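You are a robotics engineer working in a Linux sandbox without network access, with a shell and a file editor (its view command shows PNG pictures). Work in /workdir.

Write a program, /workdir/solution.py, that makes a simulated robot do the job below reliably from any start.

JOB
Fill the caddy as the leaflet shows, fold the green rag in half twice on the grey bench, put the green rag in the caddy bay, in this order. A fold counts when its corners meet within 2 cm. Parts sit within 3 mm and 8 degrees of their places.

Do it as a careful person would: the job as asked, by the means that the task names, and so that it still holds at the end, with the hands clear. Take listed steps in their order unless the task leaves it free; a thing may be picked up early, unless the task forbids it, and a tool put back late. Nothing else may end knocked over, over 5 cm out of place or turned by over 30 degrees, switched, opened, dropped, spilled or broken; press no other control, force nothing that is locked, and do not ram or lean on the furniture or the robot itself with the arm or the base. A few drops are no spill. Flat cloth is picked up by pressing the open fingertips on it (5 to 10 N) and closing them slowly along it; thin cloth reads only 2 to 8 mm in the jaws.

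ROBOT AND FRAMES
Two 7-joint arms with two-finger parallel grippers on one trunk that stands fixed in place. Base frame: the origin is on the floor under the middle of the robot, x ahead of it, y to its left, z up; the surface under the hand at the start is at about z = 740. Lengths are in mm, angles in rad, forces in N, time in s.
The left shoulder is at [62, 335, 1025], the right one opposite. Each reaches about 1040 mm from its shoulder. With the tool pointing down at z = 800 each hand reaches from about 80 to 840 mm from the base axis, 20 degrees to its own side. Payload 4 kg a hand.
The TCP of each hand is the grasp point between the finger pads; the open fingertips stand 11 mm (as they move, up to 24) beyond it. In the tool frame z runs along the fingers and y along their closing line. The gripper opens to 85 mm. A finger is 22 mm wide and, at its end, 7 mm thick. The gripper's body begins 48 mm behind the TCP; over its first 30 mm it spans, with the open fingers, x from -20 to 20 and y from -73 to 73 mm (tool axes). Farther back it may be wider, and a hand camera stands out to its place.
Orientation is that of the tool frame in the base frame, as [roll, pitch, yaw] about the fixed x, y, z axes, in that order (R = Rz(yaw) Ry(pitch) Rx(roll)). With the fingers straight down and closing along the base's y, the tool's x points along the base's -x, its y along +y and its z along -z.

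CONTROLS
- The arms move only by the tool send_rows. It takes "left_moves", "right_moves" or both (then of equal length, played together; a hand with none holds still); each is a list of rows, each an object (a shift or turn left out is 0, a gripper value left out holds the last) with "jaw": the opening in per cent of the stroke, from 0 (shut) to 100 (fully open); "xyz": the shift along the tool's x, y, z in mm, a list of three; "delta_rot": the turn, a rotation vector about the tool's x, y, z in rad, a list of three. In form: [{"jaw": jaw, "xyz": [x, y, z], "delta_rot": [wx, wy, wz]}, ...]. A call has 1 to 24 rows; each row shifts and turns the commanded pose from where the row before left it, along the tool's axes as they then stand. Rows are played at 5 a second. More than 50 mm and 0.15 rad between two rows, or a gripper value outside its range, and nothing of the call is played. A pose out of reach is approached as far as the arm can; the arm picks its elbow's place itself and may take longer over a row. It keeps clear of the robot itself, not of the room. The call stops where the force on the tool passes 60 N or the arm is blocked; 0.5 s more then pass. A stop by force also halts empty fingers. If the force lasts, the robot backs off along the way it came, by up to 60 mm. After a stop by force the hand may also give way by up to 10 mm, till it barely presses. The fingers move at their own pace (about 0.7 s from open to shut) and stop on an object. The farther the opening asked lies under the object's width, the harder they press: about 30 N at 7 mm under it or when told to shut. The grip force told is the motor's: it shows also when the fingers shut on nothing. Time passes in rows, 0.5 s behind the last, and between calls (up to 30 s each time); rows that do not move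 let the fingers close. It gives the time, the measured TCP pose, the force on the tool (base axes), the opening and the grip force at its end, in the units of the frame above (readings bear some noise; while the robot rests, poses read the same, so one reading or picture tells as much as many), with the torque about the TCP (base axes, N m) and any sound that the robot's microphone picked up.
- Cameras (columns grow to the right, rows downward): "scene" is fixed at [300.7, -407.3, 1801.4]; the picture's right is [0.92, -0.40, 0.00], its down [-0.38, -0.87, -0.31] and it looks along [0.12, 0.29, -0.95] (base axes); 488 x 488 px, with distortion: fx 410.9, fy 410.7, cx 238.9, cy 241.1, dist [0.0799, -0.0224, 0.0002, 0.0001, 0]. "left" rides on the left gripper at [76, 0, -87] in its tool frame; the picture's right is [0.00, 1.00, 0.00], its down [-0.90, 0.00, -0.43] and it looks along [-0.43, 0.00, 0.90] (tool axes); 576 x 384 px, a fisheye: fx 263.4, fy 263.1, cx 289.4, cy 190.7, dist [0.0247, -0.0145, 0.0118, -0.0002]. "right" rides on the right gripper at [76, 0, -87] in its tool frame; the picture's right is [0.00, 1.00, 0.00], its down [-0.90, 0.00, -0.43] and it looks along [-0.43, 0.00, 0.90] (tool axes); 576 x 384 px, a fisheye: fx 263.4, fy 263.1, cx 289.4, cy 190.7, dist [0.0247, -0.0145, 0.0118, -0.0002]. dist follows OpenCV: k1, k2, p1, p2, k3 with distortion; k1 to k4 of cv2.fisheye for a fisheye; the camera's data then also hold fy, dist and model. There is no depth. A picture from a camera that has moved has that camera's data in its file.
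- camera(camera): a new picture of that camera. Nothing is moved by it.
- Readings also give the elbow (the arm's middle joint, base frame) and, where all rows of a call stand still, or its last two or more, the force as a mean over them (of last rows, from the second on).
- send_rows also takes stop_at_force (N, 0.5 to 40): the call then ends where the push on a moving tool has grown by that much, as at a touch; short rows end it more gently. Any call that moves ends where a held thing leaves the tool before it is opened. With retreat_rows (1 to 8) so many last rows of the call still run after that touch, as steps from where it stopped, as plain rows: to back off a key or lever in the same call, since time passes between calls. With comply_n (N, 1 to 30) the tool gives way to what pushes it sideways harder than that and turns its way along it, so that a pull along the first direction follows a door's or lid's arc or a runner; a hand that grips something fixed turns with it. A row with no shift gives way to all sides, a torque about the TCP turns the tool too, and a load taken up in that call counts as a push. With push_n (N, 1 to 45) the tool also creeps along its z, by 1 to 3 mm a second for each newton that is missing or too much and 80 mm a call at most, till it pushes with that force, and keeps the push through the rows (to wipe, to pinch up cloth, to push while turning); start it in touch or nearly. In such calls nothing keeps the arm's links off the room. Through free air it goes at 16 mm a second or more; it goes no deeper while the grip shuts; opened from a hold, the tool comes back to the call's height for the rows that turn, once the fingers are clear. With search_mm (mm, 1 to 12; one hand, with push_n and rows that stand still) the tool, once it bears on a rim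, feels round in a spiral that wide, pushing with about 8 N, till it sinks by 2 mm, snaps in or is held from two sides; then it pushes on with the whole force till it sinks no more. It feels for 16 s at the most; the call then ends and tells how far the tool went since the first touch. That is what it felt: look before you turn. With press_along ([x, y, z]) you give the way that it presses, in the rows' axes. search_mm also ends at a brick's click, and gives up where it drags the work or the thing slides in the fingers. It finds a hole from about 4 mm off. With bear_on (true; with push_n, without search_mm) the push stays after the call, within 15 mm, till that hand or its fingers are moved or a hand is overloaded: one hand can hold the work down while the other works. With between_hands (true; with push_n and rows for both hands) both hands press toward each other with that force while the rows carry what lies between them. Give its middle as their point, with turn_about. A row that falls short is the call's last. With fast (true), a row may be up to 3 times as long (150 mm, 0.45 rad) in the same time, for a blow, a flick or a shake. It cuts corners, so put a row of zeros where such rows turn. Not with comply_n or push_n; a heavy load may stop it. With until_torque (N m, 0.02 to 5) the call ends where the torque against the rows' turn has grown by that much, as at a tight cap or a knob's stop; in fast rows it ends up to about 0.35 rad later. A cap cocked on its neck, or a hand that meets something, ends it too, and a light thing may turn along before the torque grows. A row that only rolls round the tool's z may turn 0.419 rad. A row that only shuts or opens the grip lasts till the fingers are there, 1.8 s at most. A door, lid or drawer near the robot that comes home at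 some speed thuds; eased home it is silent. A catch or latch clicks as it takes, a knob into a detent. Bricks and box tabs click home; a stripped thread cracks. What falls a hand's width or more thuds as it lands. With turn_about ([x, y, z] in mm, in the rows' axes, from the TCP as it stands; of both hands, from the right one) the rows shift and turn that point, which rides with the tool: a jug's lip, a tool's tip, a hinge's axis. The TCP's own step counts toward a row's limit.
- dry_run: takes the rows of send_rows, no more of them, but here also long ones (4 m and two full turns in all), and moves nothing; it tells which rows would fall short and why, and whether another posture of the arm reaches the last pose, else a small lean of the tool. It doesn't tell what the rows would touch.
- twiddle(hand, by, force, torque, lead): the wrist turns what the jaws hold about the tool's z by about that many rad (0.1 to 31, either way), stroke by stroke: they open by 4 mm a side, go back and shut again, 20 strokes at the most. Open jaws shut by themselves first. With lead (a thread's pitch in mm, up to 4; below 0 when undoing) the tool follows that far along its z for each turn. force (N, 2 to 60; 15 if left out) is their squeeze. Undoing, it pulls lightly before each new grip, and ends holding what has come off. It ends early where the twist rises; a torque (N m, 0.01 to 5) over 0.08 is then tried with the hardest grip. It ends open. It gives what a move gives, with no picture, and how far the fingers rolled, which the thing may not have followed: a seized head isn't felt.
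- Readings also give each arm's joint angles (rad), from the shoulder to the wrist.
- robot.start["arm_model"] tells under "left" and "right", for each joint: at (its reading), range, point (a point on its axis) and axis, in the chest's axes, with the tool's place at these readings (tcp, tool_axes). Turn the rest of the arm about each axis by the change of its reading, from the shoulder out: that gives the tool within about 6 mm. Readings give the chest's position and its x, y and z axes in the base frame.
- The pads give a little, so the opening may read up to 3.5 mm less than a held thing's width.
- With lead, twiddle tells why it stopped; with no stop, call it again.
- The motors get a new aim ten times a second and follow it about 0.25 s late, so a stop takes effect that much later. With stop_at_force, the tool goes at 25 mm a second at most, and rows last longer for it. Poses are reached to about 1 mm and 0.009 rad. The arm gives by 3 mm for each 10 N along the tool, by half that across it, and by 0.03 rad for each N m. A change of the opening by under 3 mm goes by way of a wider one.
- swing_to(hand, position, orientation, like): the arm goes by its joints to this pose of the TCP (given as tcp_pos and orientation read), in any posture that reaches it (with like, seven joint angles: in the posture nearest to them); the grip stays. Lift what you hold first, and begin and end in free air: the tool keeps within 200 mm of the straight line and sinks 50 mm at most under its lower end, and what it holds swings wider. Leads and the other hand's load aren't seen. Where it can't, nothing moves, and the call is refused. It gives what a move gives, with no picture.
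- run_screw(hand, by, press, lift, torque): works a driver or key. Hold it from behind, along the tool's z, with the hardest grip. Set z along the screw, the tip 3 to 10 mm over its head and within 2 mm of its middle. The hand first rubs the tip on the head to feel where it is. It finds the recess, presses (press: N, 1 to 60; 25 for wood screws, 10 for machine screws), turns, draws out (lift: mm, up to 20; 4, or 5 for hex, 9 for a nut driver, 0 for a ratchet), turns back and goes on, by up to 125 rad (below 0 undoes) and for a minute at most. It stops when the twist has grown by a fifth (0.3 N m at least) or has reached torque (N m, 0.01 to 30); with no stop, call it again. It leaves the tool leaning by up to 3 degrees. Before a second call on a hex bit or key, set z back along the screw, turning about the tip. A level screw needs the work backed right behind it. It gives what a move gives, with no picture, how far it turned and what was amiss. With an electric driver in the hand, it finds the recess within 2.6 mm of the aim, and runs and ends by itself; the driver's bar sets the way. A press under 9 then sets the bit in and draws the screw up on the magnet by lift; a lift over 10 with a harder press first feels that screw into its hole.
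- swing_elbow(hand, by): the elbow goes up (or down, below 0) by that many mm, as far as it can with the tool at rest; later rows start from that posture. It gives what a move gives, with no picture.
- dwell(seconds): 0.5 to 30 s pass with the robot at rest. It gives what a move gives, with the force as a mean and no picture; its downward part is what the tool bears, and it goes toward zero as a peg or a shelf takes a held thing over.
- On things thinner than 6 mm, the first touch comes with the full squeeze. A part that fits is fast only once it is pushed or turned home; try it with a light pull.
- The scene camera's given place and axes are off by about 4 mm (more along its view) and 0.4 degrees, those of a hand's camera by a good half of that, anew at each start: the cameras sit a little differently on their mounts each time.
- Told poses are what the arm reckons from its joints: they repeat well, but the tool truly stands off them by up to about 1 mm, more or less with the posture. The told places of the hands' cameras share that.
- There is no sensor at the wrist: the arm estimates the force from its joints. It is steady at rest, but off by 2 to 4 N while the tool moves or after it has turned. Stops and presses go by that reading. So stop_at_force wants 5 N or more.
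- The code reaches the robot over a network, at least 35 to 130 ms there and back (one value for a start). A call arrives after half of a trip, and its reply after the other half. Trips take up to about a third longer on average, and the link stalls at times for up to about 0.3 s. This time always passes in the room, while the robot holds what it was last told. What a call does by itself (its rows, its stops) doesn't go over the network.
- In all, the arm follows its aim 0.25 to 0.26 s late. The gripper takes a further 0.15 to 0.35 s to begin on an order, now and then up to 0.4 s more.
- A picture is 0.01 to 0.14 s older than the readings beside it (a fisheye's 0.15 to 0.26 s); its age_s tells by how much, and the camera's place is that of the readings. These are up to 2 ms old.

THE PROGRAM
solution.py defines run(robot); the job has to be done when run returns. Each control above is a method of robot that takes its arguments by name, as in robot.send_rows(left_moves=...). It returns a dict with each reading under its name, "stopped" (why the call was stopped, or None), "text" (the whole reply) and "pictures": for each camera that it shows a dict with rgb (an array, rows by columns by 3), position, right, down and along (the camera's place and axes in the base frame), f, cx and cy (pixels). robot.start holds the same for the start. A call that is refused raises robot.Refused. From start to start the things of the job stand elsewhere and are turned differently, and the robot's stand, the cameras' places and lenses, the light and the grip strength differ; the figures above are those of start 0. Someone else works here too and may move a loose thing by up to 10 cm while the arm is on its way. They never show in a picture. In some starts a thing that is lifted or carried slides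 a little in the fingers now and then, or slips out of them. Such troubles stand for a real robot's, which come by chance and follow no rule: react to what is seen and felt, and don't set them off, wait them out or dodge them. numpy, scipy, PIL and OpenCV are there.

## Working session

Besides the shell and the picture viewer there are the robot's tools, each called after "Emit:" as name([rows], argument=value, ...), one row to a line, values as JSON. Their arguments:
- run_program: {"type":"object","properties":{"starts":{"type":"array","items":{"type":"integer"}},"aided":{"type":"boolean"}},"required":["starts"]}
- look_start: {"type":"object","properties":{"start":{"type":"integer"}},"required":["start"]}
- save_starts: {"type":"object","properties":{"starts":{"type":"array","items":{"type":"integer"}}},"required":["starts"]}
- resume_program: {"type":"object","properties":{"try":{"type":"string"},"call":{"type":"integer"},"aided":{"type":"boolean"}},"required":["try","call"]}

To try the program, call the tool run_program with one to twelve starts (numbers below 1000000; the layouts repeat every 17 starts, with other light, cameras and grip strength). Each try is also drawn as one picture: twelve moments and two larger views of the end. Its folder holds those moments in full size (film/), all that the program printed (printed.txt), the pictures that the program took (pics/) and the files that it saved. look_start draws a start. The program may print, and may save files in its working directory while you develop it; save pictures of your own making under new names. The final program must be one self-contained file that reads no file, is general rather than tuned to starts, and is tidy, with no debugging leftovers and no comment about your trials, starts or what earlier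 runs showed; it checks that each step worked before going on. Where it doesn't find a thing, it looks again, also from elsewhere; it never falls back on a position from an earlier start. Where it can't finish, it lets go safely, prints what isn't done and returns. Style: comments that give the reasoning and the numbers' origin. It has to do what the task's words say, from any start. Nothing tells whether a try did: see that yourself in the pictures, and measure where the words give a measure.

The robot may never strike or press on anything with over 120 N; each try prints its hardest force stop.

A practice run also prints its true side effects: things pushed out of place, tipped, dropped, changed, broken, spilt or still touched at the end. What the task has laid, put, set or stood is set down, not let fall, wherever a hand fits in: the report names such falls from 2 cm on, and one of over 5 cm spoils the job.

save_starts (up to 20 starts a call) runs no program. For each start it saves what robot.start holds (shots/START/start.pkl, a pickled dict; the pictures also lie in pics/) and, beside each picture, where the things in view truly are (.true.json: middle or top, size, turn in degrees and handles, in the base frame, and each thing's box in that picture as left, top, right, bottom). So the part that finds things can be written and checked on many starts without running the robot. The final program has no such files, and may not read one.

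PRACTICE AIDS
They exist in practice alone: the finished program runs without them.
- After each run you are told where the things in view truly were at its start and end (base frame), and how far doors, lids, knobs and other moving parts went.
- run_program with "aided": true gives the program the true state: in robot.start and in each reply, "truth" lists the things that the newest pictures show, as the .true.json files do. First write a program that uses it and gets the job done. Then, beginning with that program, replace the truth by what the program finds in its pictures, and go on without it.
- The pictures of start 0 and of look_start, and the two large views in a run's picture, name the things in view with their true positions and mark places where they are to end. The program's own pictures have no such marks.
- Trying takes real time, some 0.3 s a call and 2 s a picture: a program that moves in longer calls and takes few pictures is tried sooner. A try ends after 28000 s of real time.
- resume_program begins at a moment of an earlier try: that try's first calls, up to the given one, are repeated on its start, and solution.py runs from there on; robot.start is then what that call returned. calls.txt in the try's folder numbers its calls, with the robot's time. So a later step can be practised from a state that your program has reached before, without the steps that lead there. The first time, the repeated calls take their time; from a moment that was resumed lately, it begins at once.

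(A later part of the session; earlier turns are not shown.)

Emit:
run_program(starts=[0,1,2,3,4,6,8,9,10,13,15,16], aided=true)

```text
start 0: the program ran to its end; ended at 445 s after 181 calls; force stops 0; side effects: paint rag is still touched; picture: runs/025_start0/film.png
truly, at the start (base frame, mm): paint caddy middle [492.0, -81.0, 757.0], turned -95.0 degrees; orange dropper bottle middle [410.0, -421.0, 787.0], turned -20.0 degrees; brown dropper bottle middle [363.0, -315.0, 779.0], turned 171.0 degrees; grey dropper bottle middle [343.0, -450.0, 779.0], turned -26.0 degrees; yellow pigment jar middle [598.0, -497.0, 761.0], turned -53.0 degrees; white rinsing cup middle [408.0, -501.0, 772.0], turned 14.0 degrees; red stippling brush middle [460.0, -385.0, 818.0], turned -90.0 degrees; green rag middle [520.0, 229.0, 759.0], its own corners [[514.0, 293.0, 763.0], [443.0, 257.0, 745.0], [611.0, 113.0, 741.0], [623.0, 260.0, 741.0]], 35% lying open; grey bench top [725.0, -20.0, 740.0], turned -90.0 degrees; caddy bay top [487.0, -143.0, 746.0], turned -95.0 degrees; bottle board middle [465.0, -385.0, 753.0], turned -90.0 degrees; paint caddy leaflet middle [811.0, -142.0, 873.0], turned -83.0 degrees
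truly, at the end (base frame, mm): paint caddy middle [492.0, -81.0, 757.0], turned -95.0 degrees; orange dropper bottle middle [410.0, -421.0, 787.0], turned -20.0 degrees; brown dropper bottle middle [363.0, -315.0, 779.0], turned 171.0 degrees; grey dropper bottle middle [343.0, -450.0, 779.0], turned -26.0 degrees; yellow pigment jar middle [598.0, -497.0, 761.0], turned -53.0 degrees; white rinsing cup middle [408.0, -501.0, 772.0], turned 14.0 degrees; red stippling brush middle [460.0, -385.0, 818.0], turned -90.0 degrees; green rag middle [612.0, 317.0, 748.0], its own corners [[482.0, 325.0, 746.0], [643.0, 161.0, 747.0], [496.0, 301.0, 747.0], [672.0, 473.0, 766.0]], 41% lying open; grey bench top [725.0, -20.0, 740.0], turned -90.0 degrees; caddy bay top [487.0, -143.0, 746.0], turned -95.0 degrees; orange t-shirt middle [922.0, 478.0, 784.0], its own corners (two of the hem, then the upper outer ends) [[828.0, 470.0, 743.0], [932.0, 497.0, 742.0], [841.0, 349.0, 752.0], [853.0, 538.0, 741.0]], the middle of its top edge [1032.0, 446.0, 745.0], 12% lying open; paint caddy leaflet middle [811.0, -142.0, 873.0], turned -83.0 degrees; rusty roadside barrier middle [655.0, 813.0, 752.0], turned -86.0 degrees; orange pigment tin middle [775.0, 843.0, 749.0], turned -100.0 degrees

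start 1: the program ran to its end; ended at 429 s after 186 calls; force stops 0; side effects: paint rag is still touched; picture: runs/025_start1/film.png
truly, at the start (base frame, mm): paint caddy middle [553.0, -85.0, 757.0], turned 72.0 degrees; orange dropper bottle middle [379.0, -378.0, 779.0], turned -81.0 degrees; brown dropper bottle middle [452.0, -418.0, 787.0], turned -132.0 degrees; grey dropper bottle middle [611.0, -415.0, 779.0], turned 62.0 degrees; yellow pigment jar middle [672.0, -418.0, 761.0], turned -35.0 degrees; white rinsing cup middle [604.0, -330.0, 768.0], turned 23.0 degrees; red stippling brush middle [487.0, -417.0, 818.0], turned -97.0 degrees; green rag middle [531.0, 202.0, 760.0], its own corners [[538.0, 252.0, 741.0], [454.0, 192.0, 741.0], [600.0, 253.0, 761.0], [632.0, 218.0, 741.0]], 21% lying open; grey bench top [775.0, -70.0, 740.0], turned -90.0 degrees; caddy bay top [572.0, -26.0, 746.0], turned 72.0 degrees; bottle board middle [492.0, -418.0, 753.0], turned -97.0 degrees; paint caddy leaflet middle [873.0, -187.0, 873.0], turned -80.0 degrees
truly, at the end (base frame, mm): paint caddy middle [553.0, -85.0, 757.0], turned 72.0 degrees; orange dropper bottle middle [379.0, -378.0, 779.0], turned -81.0 degrees; brown dropper bottle middle [452.0, -418.0, 787.0], turned -132.0 degrees; grey dropper bottle middle [611.0, -415.0, 779.0], turned 62.0 degrees; yellow pigment jar middle [672.0, -418.0, 761.0], turned -35.0 degrees; white rinsing cup middle [604.0, -330.0, 768.0], turned 23.0 degrees; red stippling brush middle [487.0, -417.0, 818.0], turned -97.0 degrees; green rag middle [624.0, 321.0, 746.0], its own corners [[686.0, 478.0, 742.0], [696.0, 190.0, 741.0], [581.0, 176.0, 741.0], [473.0, 442.0, 751.0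]], 69% lying open; grey bench top [775.0, -70.0, 740.0], turned -90.0 degrees; caddy bay top [572.0, -26.0, 746.0], turned 72.0 degrees; orange t-shirt middle [972.0, 428.0, 784.0], its own corners (two of the hem, then the upper outer ends) [[878.0, 419.0, 743.0], [982.0, 447.0, 742.0], [891.0, 299.0, 752.0], [903.0, 487.0, 741.0]], the middle of its top edge [1082.0, 395.0, 745.0], 12% lying open; rusty roadside barrier middle [705.0, 763.0, 752.0], turned -86.0 degrees; orange pigment tin middle [825.0, 792.0, 749.0], turned -100.0 degrees; paint caddy leaflet middle [873.0, -187.0, 873.0], turned -80.0 degrees

start 2: the program ran to its end; ended at 141 s after 139 calls; force stops 0; side effects: paint rag on the floor; picture: runs/025_start2/film.png
truly, at the start (base frame, mm): paint caddy middle [552.0, 28.0, 757.0], turned 104.0 degrees; orange dropper bottle middle [401.0, -385.0, 779.0], turned -125.0 degrees; brown dropper bottle middle [572.0, -271.0, 779.0], turned 65.0 degrees; grey dropper bottle middle [393.0, -495.0, 779.0], turned -32.0 degrees; yellow pigment jar middle [694.0, -500.0, 761.0], turned -152.0 degrees; white rinsing cup middle [500.0, -225.0, 768.0], turned 129.0 degrees; red stippling brush middle [510.0, -435.0, 818.0], turned -90.0 degrees; green rag middle [517.0, 232.0, 771.0], its own corners [[542.0, 261.0, 741.0], [409.0, 226.0, 756.0], [480.0, 291.0, 765.0], [637.0, 252.0, 741.0]], 21% lying open; grey bench top [775.0, -70.0, 740.0], turned -90.0 degrees; caddy bay top [538.0, 88.0, 746.0], turned 104.0 degrees; bottle board middle [515.0, -435.0, 753.0], turned -90.0 degrees; paint caddy leaflet middle [870.0, -170.0, 873.0], turned -71.0 degrees
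truly, at the end (base frame, mm): paint caddy middle [552.0, 28.0, 757.0], turned 104.0 degrees; orange dropper bottle middle [401.0, -385.0, 779.0], turned -125.0 degrees; brown dropper bottle middle [572.0, -271.0, 779.0], turned 65.0 degrees; grey dropper bottle middle [393.0, -495.0, 779.0], turned -32.0 degrees; yellow pigment jar middle [694.0, -500.0, 761.0], turned -152.0 degrees; white rinsing cup middle [500.0, -225.0, 768.0], turned 129.0 degrees; red stippling brush middle [510.0, -435.0, 818.0], turned -90.0 degrees; grey bench top [775.0, -70.0, 740.0], turned -90.0 degrees; caddy bay top [538.0, 88.0, 746.0], turned 104.0 degrees

start 3: the program ran to its end; ended at 425 s after 181 calls; force stops 0; side effects: none; picture: runs/025_start3/film.png
truly, at the start (base frame, mm): paint caddy middle [438.0, -218.0, 757.0], turned 102.0 degrees; orange dropper bottle middle [605.0, -649.0, 779.0], turned -97.0 degrees; brown dropper bottle middle [558.0, -640.0, 779.0], turned 130.0 degrees; grey dropper bottle middle [295.0, -559.0, 779.0], turned -57.0 degrees; yellow pigment jar middle [430.0, -565.0, 769.0], turned -8.0 degrees; white rinsing cup middle [289.0, -496.0, 768.0], turned 7.0 degrees; red stippling brush middle [438.0, -521.0, 818.0], turned -87.0 degrees; green rag middle [492.0, 45.0, 761.0], its own corners [[470.0, 107.0, 741.0], [407.0, 51.0, 743.0], [452.0, 25.0, 779.0], [575.0, 111.0, 741.0]], 24% lying open; grey bench top [675.0, -170.0, 740.0], turned -90.0 degrees; caddy bay top [425.0, -158.0, 746.0], turned 102.0 degrees; bottle board middle [443.0, -521.0, 753.0], turned -87.0 degrees; paint caddy leaflet middle [762.0, -254.0, 873.0], turned -90.0 degrees
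truly, at the end (base frame, mm): paint caddy middle [438.0, -218.0, 757.0], turned 102.0 degrees; orange dropper bottle middle [605.0, -649.0, 779.0], turned -97.0 degrees; brown dropper bottle middle [558.0, -640.0, 779.0], turned 130.0 degrees; grey dropper bottle middle [295.0, -559.0, 779.0], turned -57.0 degrees; yellow pigment jar middle [430.0, -565.0, 769.0], turned -8.0 degrees; white rinsing cup middle [289.0, -496.0, 768.0], turned 7.0 degrees; red stippling brush middle [438.0, -521.0, 818.0], turned -87.0 degrees; green rag middle [472.0, 398.0, 762.0], its own corners [[486.0, 328.0, 741.0], [460.0, 276.0, 758.0], [437.0, 484.0, 734.0], [539.0, 375.0, 741.0]], 21% lying open; grey bench top [675.0, -170.0, 740.0], turned -90.0 degrees; caddy bay top [425.0, -158.0, 746.0], turned 102.0 degrees; rusty roadside barrier middle [605.0, 663.0, 752.0], turned -86.0 degrees; orange pigment tin middle [725.0, 693.0, 749.0], turned -100.0 degrees; orange t-shirt middle [872.0, 328.0, 784.0], its own corners (two of the hem, then the upper outer ends) [[778.0, 320.0, 743.0], [882.0, 347.0, 742.0], [791.0, 199.0, 752.0], [803.0, 388.0, 741.0]], the middle of its top edge [982.0, 296.0, 745.0], 12% lying open; paint caddy leaflet middle [762.0, -254.0, 873.0], turned -90.0 degrees; bottle board middle [443.0, -521.0, 753.0], turned -87.0 degrees

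start 4: the program ran to its end; ended at 273 s after 113 calls; force stops 0; side effects: none; picture: runs/025_start4/film.png
truly, at the start (base frame, mm): paint caddy middle [414.0, -33.0, 757.0], turned 79.0 degrees; orange dropper bottle middle [464.0, -411.0, 779.0], turned 81.0 degrees; brown dropper bottle middle [418.0, -601.0, 779.0], turned -125.0 degrees; grey dropper bottle middle [543.0, -604.0, 779.0], turned 169.0 degrees; yellow pigment jar middle [254.0, -303.0, 758.0], turned 90.0 degrees; white rinsing cup middle [488.0, -343.0, 768.0], turned -117.0 degrees; red stippling brush middle [358.0, -353.0, 818.0], turned -87.0 degrees; green rag middle [429.0, 209.0, 768.0], its own corners [[410.0, 240.0, 741.0], [353.0, 148.0, 742.0], [389.0, 221.0, 813.0], [519.0, 241.0, 742.0]], 20% lying open; grey bench top [625.0, -20.0, 740.0], turned -90.0 degrees; caddy bay top [426.0, 28.0, 746.0], turned 79.0 degrees; bottle board middle [363.0, -353.0, 753.0], turned -87.0 degrees; paint caddy leaflet middle [701.0, -119.0, 873.0], turned -96.0 degrees
truly, at the end (base frame, mm): paint caddy middle [479.0, 109.0, 757.0], turned 62.0 degrees; orange dropper bottle middle [464.0, -411.0, 779.0], turned 81.0 degrees; brown dropper bottle middle [418.0, -601.0, 779.0], turned -125.0 degrees; grey dropper bottle middle [543.0, -604.0, 779.0], turned 169.0 degrees; yellow pigment jar middle [254.0, -303.0, 758.0], turned 90.0 degrees; white rinsing cup middle [488.0, -343.0, 768.0], turned -117.0 degrees; red stippling brush middle [358.0, -353.0, 818.0], turned -87.0 degrees; green rag middle [605.0, 374.0, 749.0], its own corners [[464.0, 376.0, 744.0], [645.0, 223.0, 775.0], [491.0, 379.0, 741.0], [631.0, 539.0, 741.0]], 46% lying open;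 grey bench top [625.0, -20.0, 740.0], turned -90.0 degrees; caddy bay top [508.0, 164.0, 746.0], turned 62.0 degrees; orange t-shirt middle [822.0, 478.0, 784.0], its own corners (two of the hem, then the upper outer ends) [[728.0, 470.0, 743.0], [832.0, 497.0, 742.0], [741.0, 349.0, 752.0], [753.0, 538.0, 741.0]], the middle of its top edge [932.0, 446.0, 745.0], 12% lying open; rusty roadside barrier middle [555.0, 813.0, 752.0], turned -86.0 degrees; paint caddy leaflet middle [701.0, -119.0, 873.0], turned -96.0 degrees; orange pigment tin middle [675.0, 843.0, 749.0], turned -100.0 degrees; mailer leaflet middle [941.0, 828.0, 873.0], turned -90.0 degrees

start 6: the program ran to its end; ended at 460 s after 181 calls; force stops 0; side effects: none; picture: runs/025_start6/film.png
truly, at the start (base frame, mm): paint caddy middle [551.0, -118.0, 757.0], turned -97.0 degrees; orange dropper bottle middle [419.0, -465.0, 779.0], turned 145.0 degrees; brown dropper bottle middle [411.0, -411.0, 779.0], turned 22.0 degrees; grey dropper bottle middle [506.0, -519.0, 787.0], turned -104.0 degrees; yellow pigment jar middle [585.0, -365.0, 769.0], turned 100.0 degrees; white rinsing cup middle [637.0, -498.0, 768.0], turned -93.0 degrees; red stippling brush middle [519.0, -432.0, 818.0], turned -94.0 degrees; green rag middle [518.0, 212.0, 764.0], its own corners [[528.0, 263.0, 741.0], [433.0, 227.0, 743.0], [498.0, 241.0, 809.0], [627.0, 235.0, 741.0]], 24% lying open; grey bench top [775.0, -70.0, 740.0], turned -90.0 degrees; caddy bay top [543.0, -180.0, 746.0], turned -97.0 degrees; bottle board middle [524.0, -432.0, 753.0], turned -94.0 degrees; paint caddy leaflet middle [847.0, -185.0, 873.0], turned -100.0 degrees
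truly, at the end (base frame, mm): paint caddy middle [551.0, -118.0, 757.0], turned -97.0 degrees; orange dropper bottle middle [419.0, -465.0, 779.0], turned 145.0 degrees; brown dropper bottle middle [411.0, -411.0, 779.0], turned 22.0 degrees; grey dropper bottle middle [506.0, -519.0, 787.0], turned -104.0 degrees; yellow pigment jar middle [585.0, -365.0, 769.0], turned 100.0 degrees; white rinsing cup middle [637.0, -498.0, 768.0], turned -93.0 degrees; red stippling brush middle [519.0, -432.0, 818.0], turned -94.0 degrees; green rag middle [567.0, 465.0, 757.0], its own corners [[575.0, 353.0, 754.0], [519.0, 364.0, 741.0], [537.0, 444.0, 743.0], [528.0, 438.0, 757.0]], 27% lying open; grey bench top [775.0, -70.0, 740.0], turned -90.0 degrees; caddy bay top [543.0, -180.0, 746.0], turned -97.0 degrees; rusty roadside barrier middle [705.0, 763.0, 752.0], turned -86.0 degrees; orange pigment tin middle [825.0, 793.0, 749.0], turned -100.0 degrees; bottle board middle [524.0, -432.0, 753.0], turned -94.0 degrees; orange t-shirt middle [972.0, 428.0, 784.0], its own corners (two of the hem, then the upper outer ends) [[878.0, 420.0, 743.0], [982.0, 447.0, 742.0], [891.0, 299.0, 752.0], [903.0, 488.0, 741.0]], the middle of its top edge [1082.0, 396.0, 745.0], 12% lying open; paint caddy leaflet middle [847.0, -185.0, 873.0], turned -100.0 degrees

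start 8: the program ran to its end; ended at 244 s after 174 calls; force stops 0; side effects: paint rag on the floor; picture: runs/025_start8/film.png
truly, at the start (base frame, mm): paint caddy middle [525.0, -154.0, 757.0], turned 66.0 degrees; orange dropper bottle middle [616.0, -393.0, 779.0], turned -40.0 degrees; brown dropper bottle middle [591.0, -543.0, 779.0], turned -94.0 degrees; grey dropper bottle middle [652.0, -538.0, 779.0], turned 79.0 degrees; yellow pigment jar middle [547.0, -405.0, 769.0], turned -11.0 degrees; white rinsing cup middle [428.0, -530.0, 774.0], turned 101.0 degrees; red stippling brush middle [500.0, -488.0, 818.0], turned -90.0 degrees; green rag middle [505.0, 169.0, 763.0], its own corners [[521.0, 202.0, 741.0], [424.0, 175.0, 741.0], [454.0, 184.0, 781.0], [628.0, 207.0, 741.0]], 20% lying open; grey bench top [775.0, -120.0, 740.0], turned -90.0 degrees; caddy bay top [550.0, -97.0, 746.0], turned 66.0 degrees; bottle board middle [505.0, -488.0, 753.0], turned -90.0 degrees; paint caddy leaflet middle [852.0, -236.0, 873.0], turned -95.0 degrees
truly, at the end (base frame, mm): paint caddy middle [525.0, -154.0, 757.0], turned 66.0 degrees; orange dropper bottle middle [616.0, -393.0, 779.0], turned -40.0 degrees; brown dropper bottle middle [591.0, -543.0, 779.0], turned -94.0 degrees; grey dropper bottle middle [652.0, -538.0, 779.0], turned 79.0 degrees; yellow pigment jar middle [547.0, -405.0, 769.0], turned -11.0 degrees; white rinsing cup middle [428.0, -530.0, 774.0], turned 101.0 degrees; red stippling brush middle [500.0, -488.0, 818.0], turned -90.0 degrees; grey bench top [775.0, -120.0, 740.0], turned -90.0 degrees; caddy bay top [550.0, -97.0, 746.0], turned 66.0 degrees

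start 9: the program ran to its end; ended at 435 s after 162 calls; force stops 0; side effects: none; picture: runs/025_start9/film.png
truly, at the start (base frame, mm): paint caddy middle [487.0, -159.0, 757.0], turned 96.0 degrees; orange dropper bottle middle [662.0, -601.0, 779.0], turned 110.0 degrees; brown dropper bottle middle [588.0, -421.0, 779.0], turned -178.0 degrees; grey dropper bottle middle [615.0, -541.0, 779.0], turned 129.0 degrees; yellow pigment jar middle [367.0, -532.0, 761.0], turned 3.0 degrees; white rinsing cup middle [345.0, -448.0, 768.0], turned -86.0 degrees; red stippling brush middle [460.0, -485.0, 818.0], turned -90.0 degrees; green rag middle [528.0, 107.0, 758.0], its own corners [[538.0, 132.0, 741.0], [416.0, 115.0, 741.0], [555.0, 16.0, 777.0], [631.0, 129.0, 741.0]], 34% lying open; caddy bay top [480.0, -97.0, 746.0], turned 96.0 degrees; paint caddy leaflet middle [739.0, -217.0, 873.0], turned -86.0 degrees; bottle board middle [465.0, -485.0, 753.0], turned -90.0 degrees
truly, at the end (base frame, mm): paint caddy middle [487.0, -159.0, 757.0], turned 96.0 degrees; orange dropper bottle middle [662.0, -601.0, 779.0], turned 110.0 degrees; brown dropper bottle middle [588.0, -421.0, 779.0], turned -178.0 degrees; grey dropper bottle middle [615.0, -541.0, 779.0], turned 129.0 degrees; yellow pigment jar middle [367.0, -532.0, 761.0], turned 3.0 degrees; white rinsing cup middle [345.0, -448.0, 768.0], turned -86.0 degrees; red stippling brush middle [460.0, -485.0, 818.0], turned -90.0 degrees; green rag middle [495.0, 465.0, 747.0], its own corners [[464.0, 398.0, 741.0], [499.0, 519.0, 658.0], [483.0, 424.0, 746.0], [506.0, 339.0, 762.0]], 26% lying open; caddy bay top [480.0, -97.0, 746.0], turned 96.0 degrees; rusty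 roadside barrier middle [655.0, 713.0, 752.0], turned -86.0 degrees; paint caddy leaflet middle [739.0, -217.0, 873.0], turned -86.0 degrees; orange pigment tin middle [775.0, 743.0, 749.0], turned -100.0 degrees; orange t-shirt middle [922.0, 378.0, 784.0], its own corners (two of the hem, then the upper outer ends) [[828.0, 370.0, 743.0], [932.0, 397.0, 742.0], [841.0, 249.0, 752.0], [853.0, 438.0, 741.0]], the middle of its top edge [1032.0, 346.0, 745.0], 12% lying open; bottle board middle [465.0, -485.0, 753.0], turned -90.0 degrees

start 10: the program ran to its end; ended at 240 s after 98 calls; force stops 0; side effects: none; picture: runs/025_start10/film.png
truly, at the start (base frame, mm): paint caddy middle [469.0, -215.0, 757.0], turned -79.0 degrees; orange dropper bottle middle [382.0, -634.0, 787.0], turned -115.0 degrees; brown dropper bottle middle [538.0, -566.0, 779.0], turned 158.0 degrees; grey dropper bottle middle [296.0, -470.0, 779.0], turned 39.0 degrees; yellow pigment jar middle [440.0, -551.0, 769.0], turned 130.0 degrees; white rinsing cup middle [345.0, -707.0, 772.0], turned -6.0 degrees; red stippling brush middle [416.0, -593.0, 818.0], turned -93.0 degrees; green rag middle [450.0, 39.0, 764.0], its own corners [[456.0, 72.0, 741.0], [363.0, 25.0, 741.0], [389.0, 52.0, 790.0], [538.0, 79.0, 741.0]], 19% lying open; grey bench top [675.0, -220.0, 740.0], turned -90.0 degrees; caddy bay top [481.0, -276.0, 746.0], turned -79.0 degrees; bottle board middle [421.0, -593.0, 753.0], turned -93.0 degrees; paint caddy leaflet middle [762.0, -331.0, 873.0], turned -86.0 degrees
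truly, at the end (base frame, mm): paint caddy middle [469.0, -215.0, 757.0], turned -79.0 degrees; orange dropper bottle middle [382.0, -634.0, 787.0], turned -115.0 degrees; brown dropper bottle middle [538.0, -566.0, 779.0], turned 158.0 degrees; grey dropper bottle middle [296.0, -470.0, 779.0], turned 39.0 degrees; yellow pigment jar middle [440.0, -551.0, 769.0], turned 130.0 degrees; white rinsing cup middle [345.0, -707.0, 772.0], turned -6.0 degrees; red stippling brush middle [416.0, -593.0, 818.0], turned -93.0 degrees; green rag middle [480.0, 195.0, 747.0], its own corners [[418.0, 327.0, 742.0], [414.0, 91.0, 761.0], [418.0, 63.0, 741.0], [419.0, 316.0, 741.0]], 42% lying open; grey bench top [675.0, -220.0, 740.0], turned -90.0 degrees; caddy bay top [481.0, -276.0, 746.0], turned -79.0 degrees; paint caddy leaflet middle [762.0, -331.0, 873.0], turned -86.0 degrees

start 13: the program ran to its end; ended at 429 s after 173 calls; force stops 0; side effects: none; picture: runs/025_start13/film.png
truly, at the start (base frame, mm): paint caddy middle [386.0, -133.0, 757.0], turned 111.0 degrees; orange dropper bottle middle [480.0, -621.0, 779.0], turned -28.0 degrees; brown dropper bottle middle [489.0, -397.0, 779.0], turned -45.0 degrees; grey dropper bottle middle [247.0, -416.0, 779.0], turned -87.0 degrees; yellow pigment jar middle [370.0, -505.0, 769.0], turned -92.0 degrees; white rinsing cup middle [522.0, -494.0, 768.0], turned 79.0 degrees; red stippling brush middle [350.0, -447.0, 818.0], turned -94.0 degrees; green rag middle [415.0, 176.0, 764.0], its own corners [[432.0, 210.0, 741.0], [338.0, 187.0, 741.0], [344.0, 195.0, 778.0], [511.0, 211.0, 741.0]], 19% lying open; grey bench top [625.0, -70.0, 740.0], turned -90.0 degrees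; caddy bay top [364.0, -74.0, 746.0], turned 111.0 degrees; bottle board middle [355.0, -448.0, 753.0], turned -94.0 degrees; paint caddy leaflet middle [710.0, -179.0, 873.0], turned -76.0 degrees
truly, at the end (base frame, mm): paint caddy middle [386.0, -133.0, 757.0], turned 111.0 degrees; orange dropper bottle middle [480.0, -621.0, 779.0], turned -28.0 degrees; brown dropper bottle middle [489.0, -397.0, 779.0], turned -45.0 degrees; grey dropper bottle middle [247.0, -416.0, 779.0], turned -87.0 degrees; yellow pigment jar middle [370.0, -505.0, 769.0], turned -92.0 degrees; white rinsing cup middle [522.0, -494.0, 768.0], turned 79.0 degrees; red stippling brush middle [350.0, -447.0, 818.0], turned -94.0 degrees; green rag middle [485.0, 426.0, 756.0], its own corners [[424.0, 427.0, 744.0], [500.0, 238.0, 741.0], [471.0, 476.0, 745.0], [490.0, 588.0, 747.0]], 46% lying open; grey bench top [625.0, -70.0, 740.0], turned -90.0 degrees; caddy bay top [364.0, -74.0, 746.0], turned 111.0 degrees; rusty roadside barrier middle [555.0, 763.0, 752.0], turned -86.0 degrees; orange pigment tin middle [675.0, 792.0, 749.0], turned -100.0 degrees; orange t-shirt middle [822.0, 428.0, 784.0], its own corners (two of the hem, then the upper outer ends) [[728.0, 419.0, 743.0], [832.0, 447.0, 742.0], [741.0, 299.0, 752.0], [753.0, 487.0, 741.0]], the middle of its top edge [932.0, 395.0, 745.0], 12% lying open; paint caddy leaflet middle [710.0, -179.0, 873.0], turned -76.0 degrees

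start 15: the program ran to its end; ended at 437 s after 177 calls; force stops 0; side effects: paint rag is still touched; picture: runs/025_start15/film.png
truly, at the start (base frame, mm): paint caddy middle [530.0, -130.0, 757.0], turned 178.0 degrees; orange dropper bottle middle [611.0, -354.0, 779.0], turned 115.0 degrees; brown dropper bottle middle [606.0, -607.0, 779.0], turned 170.0 degrees; grey dropper bottle middle [417.0, -558.0, 779.0], turned 130.0 degrees; yellow pigment jar middle [669.0, -472.0, 761.0], turned -139.0 degrees; white rinsing cup middle [393.0, -398.0, 768.0], turned 77.0 degrees; red stippling brush middle [510.0, -435.0, 818.0], turned -90.0 degrees; green rag middle [539.0, 184.0, 759.0], its own corners [[556.0, 240.0, 746.0], [454.0, 213.0, 743.0], [617.0, 201.0, 762.0], [638.0, 213.0, 741.0]], 25% lying open; grey bench top [775.0, -70.0, 740.0], turned -90.0 degrees; caddy bay top [468.0, -128.0, 746.0], turned 178.0 degrees; bottle board middle [515.0, -435.0, 753.0], turned -90.0 degrees; paint caddy leaflet middle [853.0, -194.0, 873.0], turned -90.0 degrees
truly, at the end (base frame, mm): paint caddy middle [530.0, -130.0, 757.0], turned 178.0 degrees; orange dropper bottle middle [611.0, -354.0, 779.0], turned 115.0 degrees; brown dropper bottle middle [606.0, -607.0, 779.0], turned 170.0 degrees; grey dropper bottle middle [417.0, -558.0, 779.0], turned 130.0 degrees; yellow pigment jar middle [669.0, -472.0, 761.0], turned -139.0 degrees; white rinsing cup middle [393.0, -398.0, 768.0], turned 77.0 degrees; red stippling brush middle [510.0, -435.0, 818.0], turned -90.0 degrees; green rag middle [698.0, 213.0, 755.0], its own corners [[687.0, 149.0, 741.0], [696.0, 51.0, 773.0], [609.0, 238.0, 743.0], [656.0, 318.0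, 741.0]], 27% lying open; grey bench top [775.0, -70.0, 740.0], turned -90.0 degrees; caddy bay top [468.0, -128.0, 746.0], turned 178.0 degrees; paint caddy leaflet middle [853.0, -194.0, 873.0], turned -90.0 degrees; orange t-shirt middle [972.0, 428.0, 784.0], its own corners (two of the hem, then the upper outer ends) [[878.0, 420.0, 743.0], [982.0, 447.0, 742.0], [891.0, 299.0, 752.0], [903.0, 488.0, 741.0]], the middle of its top edge [1082.0, 396.0, 745.0], 12% lying open; rusty roadside barrier middle [705.0, 763.0, 752.0], turned -86.0 degrees

start 16: the program ran to its end; ended at 475 s after 184 calls; force stops 0; side effects: none; picture: runs/025_start16/film.png
truly, at the start (base frame, mm): paint caddy middle [547.0, -159.0, 757.0], turned -97.0 degrees; orange dropper bottle middle [576.0, -569.0, 787.0], turned 160.0 degrees; brown dropper bottle middle [667.0, -427.0, 779.0], turned 165.0 degrees; grey dropper bottle middle [424.0, -454.0, 779.0], turned -42.0 degrees; yellow pigment jar middle [401.0, -384.0, 761.0], turned 25.0 degrees; white rinsing cup middle [407.0, -533.0, 768.0], turned 120.0 degrees; red stippling brush middle [525.0, -473.0, 818.0], turned -95.0 degrees; green rag middle [552.0, 158.0, 764.0], its own corners [[588.0, 192.0, 741.0], [449.0, 188.0, 771.0], [495.0, 206.0, 770.0], [658.0, 164.0, 741.0]], 23% lying open; grey bench top [775.0, -120.0, 740.0], turned -90.0 degrees; caddy bay top [540.0, -221.0, 746.0], turned -97.0 degrees; bottle board middle [530.0, -474.0, 753.0], turned -95.0 degrees
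truly, at the end (base frame, mm): paint caddy middle [547.0, -159.0, 757.0], turned -97.0 degrees; orange dropper bottle middle [576.0, -569.0, 787.0], turned 160.0 degrees; brown dropper bottle middle [667.0, -427.0, 779.0], turned 165.0 degrees; grey dropper bottle middle [424.0, -454.0, 779.0], turned -42.0 degrees; yellow pigment jar middle [401.0, -384.0, 761.0], turned 25.0 degrees; white rinsing cup middle [407.0, -533.0, 768.0], turned 120.0 degrees; red stippling brush middle [525.0, -473.0, 818.0], turned -95.0 degrees; green rag middle [585.0, 381.0, 749.0], its own corners [[567.0, 545.0, 727.0], [419.0, 318.0, 741.0], [547.0, 364.0, 741.0], [649.0, 398.0, 765.0]], 55% lying open; grey bench top [775.0, -120.0, 740.0], turned -90.0 degrees; caddy bay top [540.0, -221.0, 746.0], turned -97.0 degrees; orange t-shirt middle [972.0, 378.0, 784.0], its own corners (two of the hem, then the upper outer ends) [[878.0, 370.0, 743.0], [982.0, 397.0, 742.0], [891.0, 249.0, 752.0], [903.0, 438.0, 741.0]], the middle of its top edge [1082.0, 346.0, 745.0], 12% lying open; rusty roadside barrier middle [705.0, 713.0, 752.0], turned -86.0 degrees; orange pigment tin middle [825.0, 743.0, 749.0], turned -100.0 degrees; bottle board middle [530.0, -474.0, 753.0], turned -95.0 degrees
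```

```bash
cd /workdir; ls; ls dev; wc -l dev/*.py; cat dev/p10_geom.py
```

```text
dev
pics
runs
shots
solution.py
start0
tmp
arm.py
dbg.py
dbg_rag.py
env.py
layouts.py
lg.py
mk.sh
mont.py
old
p10_geom.py
p20_motion.py
p50_rag.py
r2.py
sum.py
t_rag.py
tops.py
util.py
var.py
var.sh
    1 dev/arm.py
   43 dev/dbg.py
   22 dev/dbg_rag.py
   10 dev/env.py
   28 dev/layouts.py
   13 dev/lg.py
   16 dev/mont.py
  157 dev/p10_geom.py
  299 dev/p20_motion.py
  484 dev/p50_rag.py
  178 dev/r2.py
   14 dev/sum.py
   37 dev/t_rag.py
   22 dev/tops.py
   26 dev/util.py
    1 dev/var.py
 1351 total
import contextlib
import itertools

import cv2
import numpy as np
from scipy import ndimage
from scipy.optimize import least_squares
from scipy.spatial.transform import Rotation

AHEAD, LEFT, UP = np.eye(3)
BENCH = 740.0  # height of the bench top, as the task tells it


# ---------------------------------------------------------------- geometry

def unit(v):
    v = np.asarray(v, float)
    return v / max(np.linalg.norm(v), 1e-12)


def norm(v):
    return float(np.linalg.norm(v))


def wrap(angle):
    return (angle + np.pi) % (2 * np.pi) - np.pi


def heading(angle):
    return np.array([np.cos(angle), np.sin(angle), 0.0])


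def angle_of(v):
    return float(np.arctan2(v[1], v[0]))


def at_height(p, z):
    return np.array([p[0], p[1], z], float)


def turn(rotvec):
    return cv2.Rodrigues(np.asarray(rotvec, float))[0]


def rotvec_of(R):
    return Rotation.from_matrix(R).as_rotvec()


def tool_down(side, lean=0.0, roll=0.0):
    """Tool axes with the fingers down and the camera towards heading `side`.

    `lean` tips the wrist towards the camera's side, `roll` towards tool y.
    """
    x = heading(side)
    R = np.column_stack([x, np.cross(-UP, x), -UP])
    return R @ turn([0, -lean, 0]) @ turn([roll, 0, 0])


class View:
    """One picture with its lens model."""

    def __init__(self, pic):
        self.rgb = np.ascontiguousarray(pic["rgb"])
        self.h, self.w = self.rgb.shape[:2]
        self.pos = np.array(pic["position"], float)
        u, _, vt = np.linalg.svd(np.column_stack([pic["right"], pic["down"], pic["along"]]))
        self.R = u @ vt
        self.f = np.array([pic["f"], pic.get("fy", pic["f"])], float)
        self.c = np.array([pic["cx"], pic["cy"]], float)
        self.fisheye = pic.get("model") == "fisheye"
        self.k = np.array(pic.get("dist", np.zeros(5)), float)

    def _bend(self, t):
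        k, s = self.k, t * t
        if self.fisheye:
            return t * (1 + s * (k[0] + s * (k[1] + s * (k[2] + s * k[3]))))
        return t * (1 + s * (k[0] + s * (k[1] + s * k[4])))

    def project(self, points):
        q = (np.asarray(points, float) - self.pos) @ self.R
        r = np.maximum(np.hypot(q[..., 0], q[..., 1]), 1e-9)
        t = np.minimum(np.arctan2(r, q[..., 2]), 1.6 if self.fisheye else 1.1)
        t = self._bend(t if self.fisheye else np.tan(t))
        return q[..., :2] * (t / r)[..., None] * self.f + self.c

    def rays(self, pixels):
        m = (np.asarray(pixels, float) - self.c) / self.f
        r = np.maximum(np.hypot(m[..., 0], m[..., 1]), 1e-9)
        t = r.copy()
        for _ in range(6):
            t = t * r / self._bend(t)
        t = t if self.fisheye else np.arctan(t)
        d = np.concatenate([m * (np.sin(t) / r)[..., None], np.cos(t)[..., None]], -1)
        return d @ self.R.T

    def on_plane(self, pixels, z):
        d = self.rays(pixels)
        return self.pos + d * ((z - self.pos[2]) / np.minimum(d[..., 2], -1e-3))[..., None]


def sample(image, pixels):
    """Bilinear values of an image at an array of (column, row) places."""
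    pixels = np.asarray(pixels, np.float32)
    flat = pixels.reshape(-1, 2)
    width = 1024  # cv2.remap takes no map side of 32767 or more
    padded = np.zeros((-(-len(flat) // width) * width, 2), np.float32)
    padded[:len(flat)] = flat
    out = cv2.remap(image, padded.reshape(-1, width, 2), None, cv2.INTER_LINEAR)
    out = out.reshape((-1,) + image.shape[2:])[:len(flat)]
    return out.reshape(pixels.shape[:-1] + image.shape[2:])


class Arm:
    """Kinematics of one arm from the model that the robot tells."""

    def __init__(self, model, chest, chest_axes):
        C = np.array(chest_axes, float).T
        self.q0 = np.array(model["at"], float)
        self.range = np.array(model["range"], float)
        self.points = np.array(model["point"], float) @ C.T + chest
        self.axes = np.array([unit(a) for a in model["axis"]]) @ C.T
        self.tcp = C @ np.array(model["tcp"], float) + chest
        u, _, vt = np.linalg.svd(C @ np.array(model["tool_axes"], float).T)
        self.tool = u @ vt

    def forward(self, q):
        """TCP, tool axes, and each joint's point and axis."""
        R, t = np.eye(3), np.zeros(3)
        points, axes = np.empty((7, 3)), np.empty((7, 3))
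        for i in range(7):
            points[i], axes[i] = R @ self.points[i] + t, R @ self.axes[i]
            step = turn(axes[i] * (q[i] - self.q0[i]))
            R, t = step @ R, step @ (t - points[i]) + points[i]
        return R @ self.tcp + t, R @ self.tool, points, axes

    def solve(self, p, R, q, upright=0.0, steps=40):
        """Joint angles near q for a pose, or None.

        With `upright` the spare freedom is used to raise the elbow.
        """
        q = np.array(q, float)
        low, high = self.range[:, 0] + 0.04, self.range[:, 1] - 0.04
        for i in range(steps):
            at, axes_at, points, axes = self.forward(q)
            error = np.concatenate([(p - at) / 300, cv2.Rodrigues(R @ axes_at.T)[0].ravel()])
            free = upright if i < steps - 8 else 0.0
            if norm(error) < 1e-3 and not free:
                return q
            J = np.vstack([np.cross(axes, at - points).T / 300, axes.T])
            inverse = J.T @ np.linalg.inv(J @ J.T + 1e-3 * np.eye(6))
            dq = inverse @ error
            if free:
                rise = np.zeros(7)
                rise[:3] = np.cross(axes[:3], points[3] - points[:3])[:, 2] / 300
                dq += free * (np.eye(7) - inverse @ J) @ rise
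            q = np.clip(q + dq * min(1.0, 0.4 / max(np.abs(dq).max(), 1e-9)), low, high)
        return None
```

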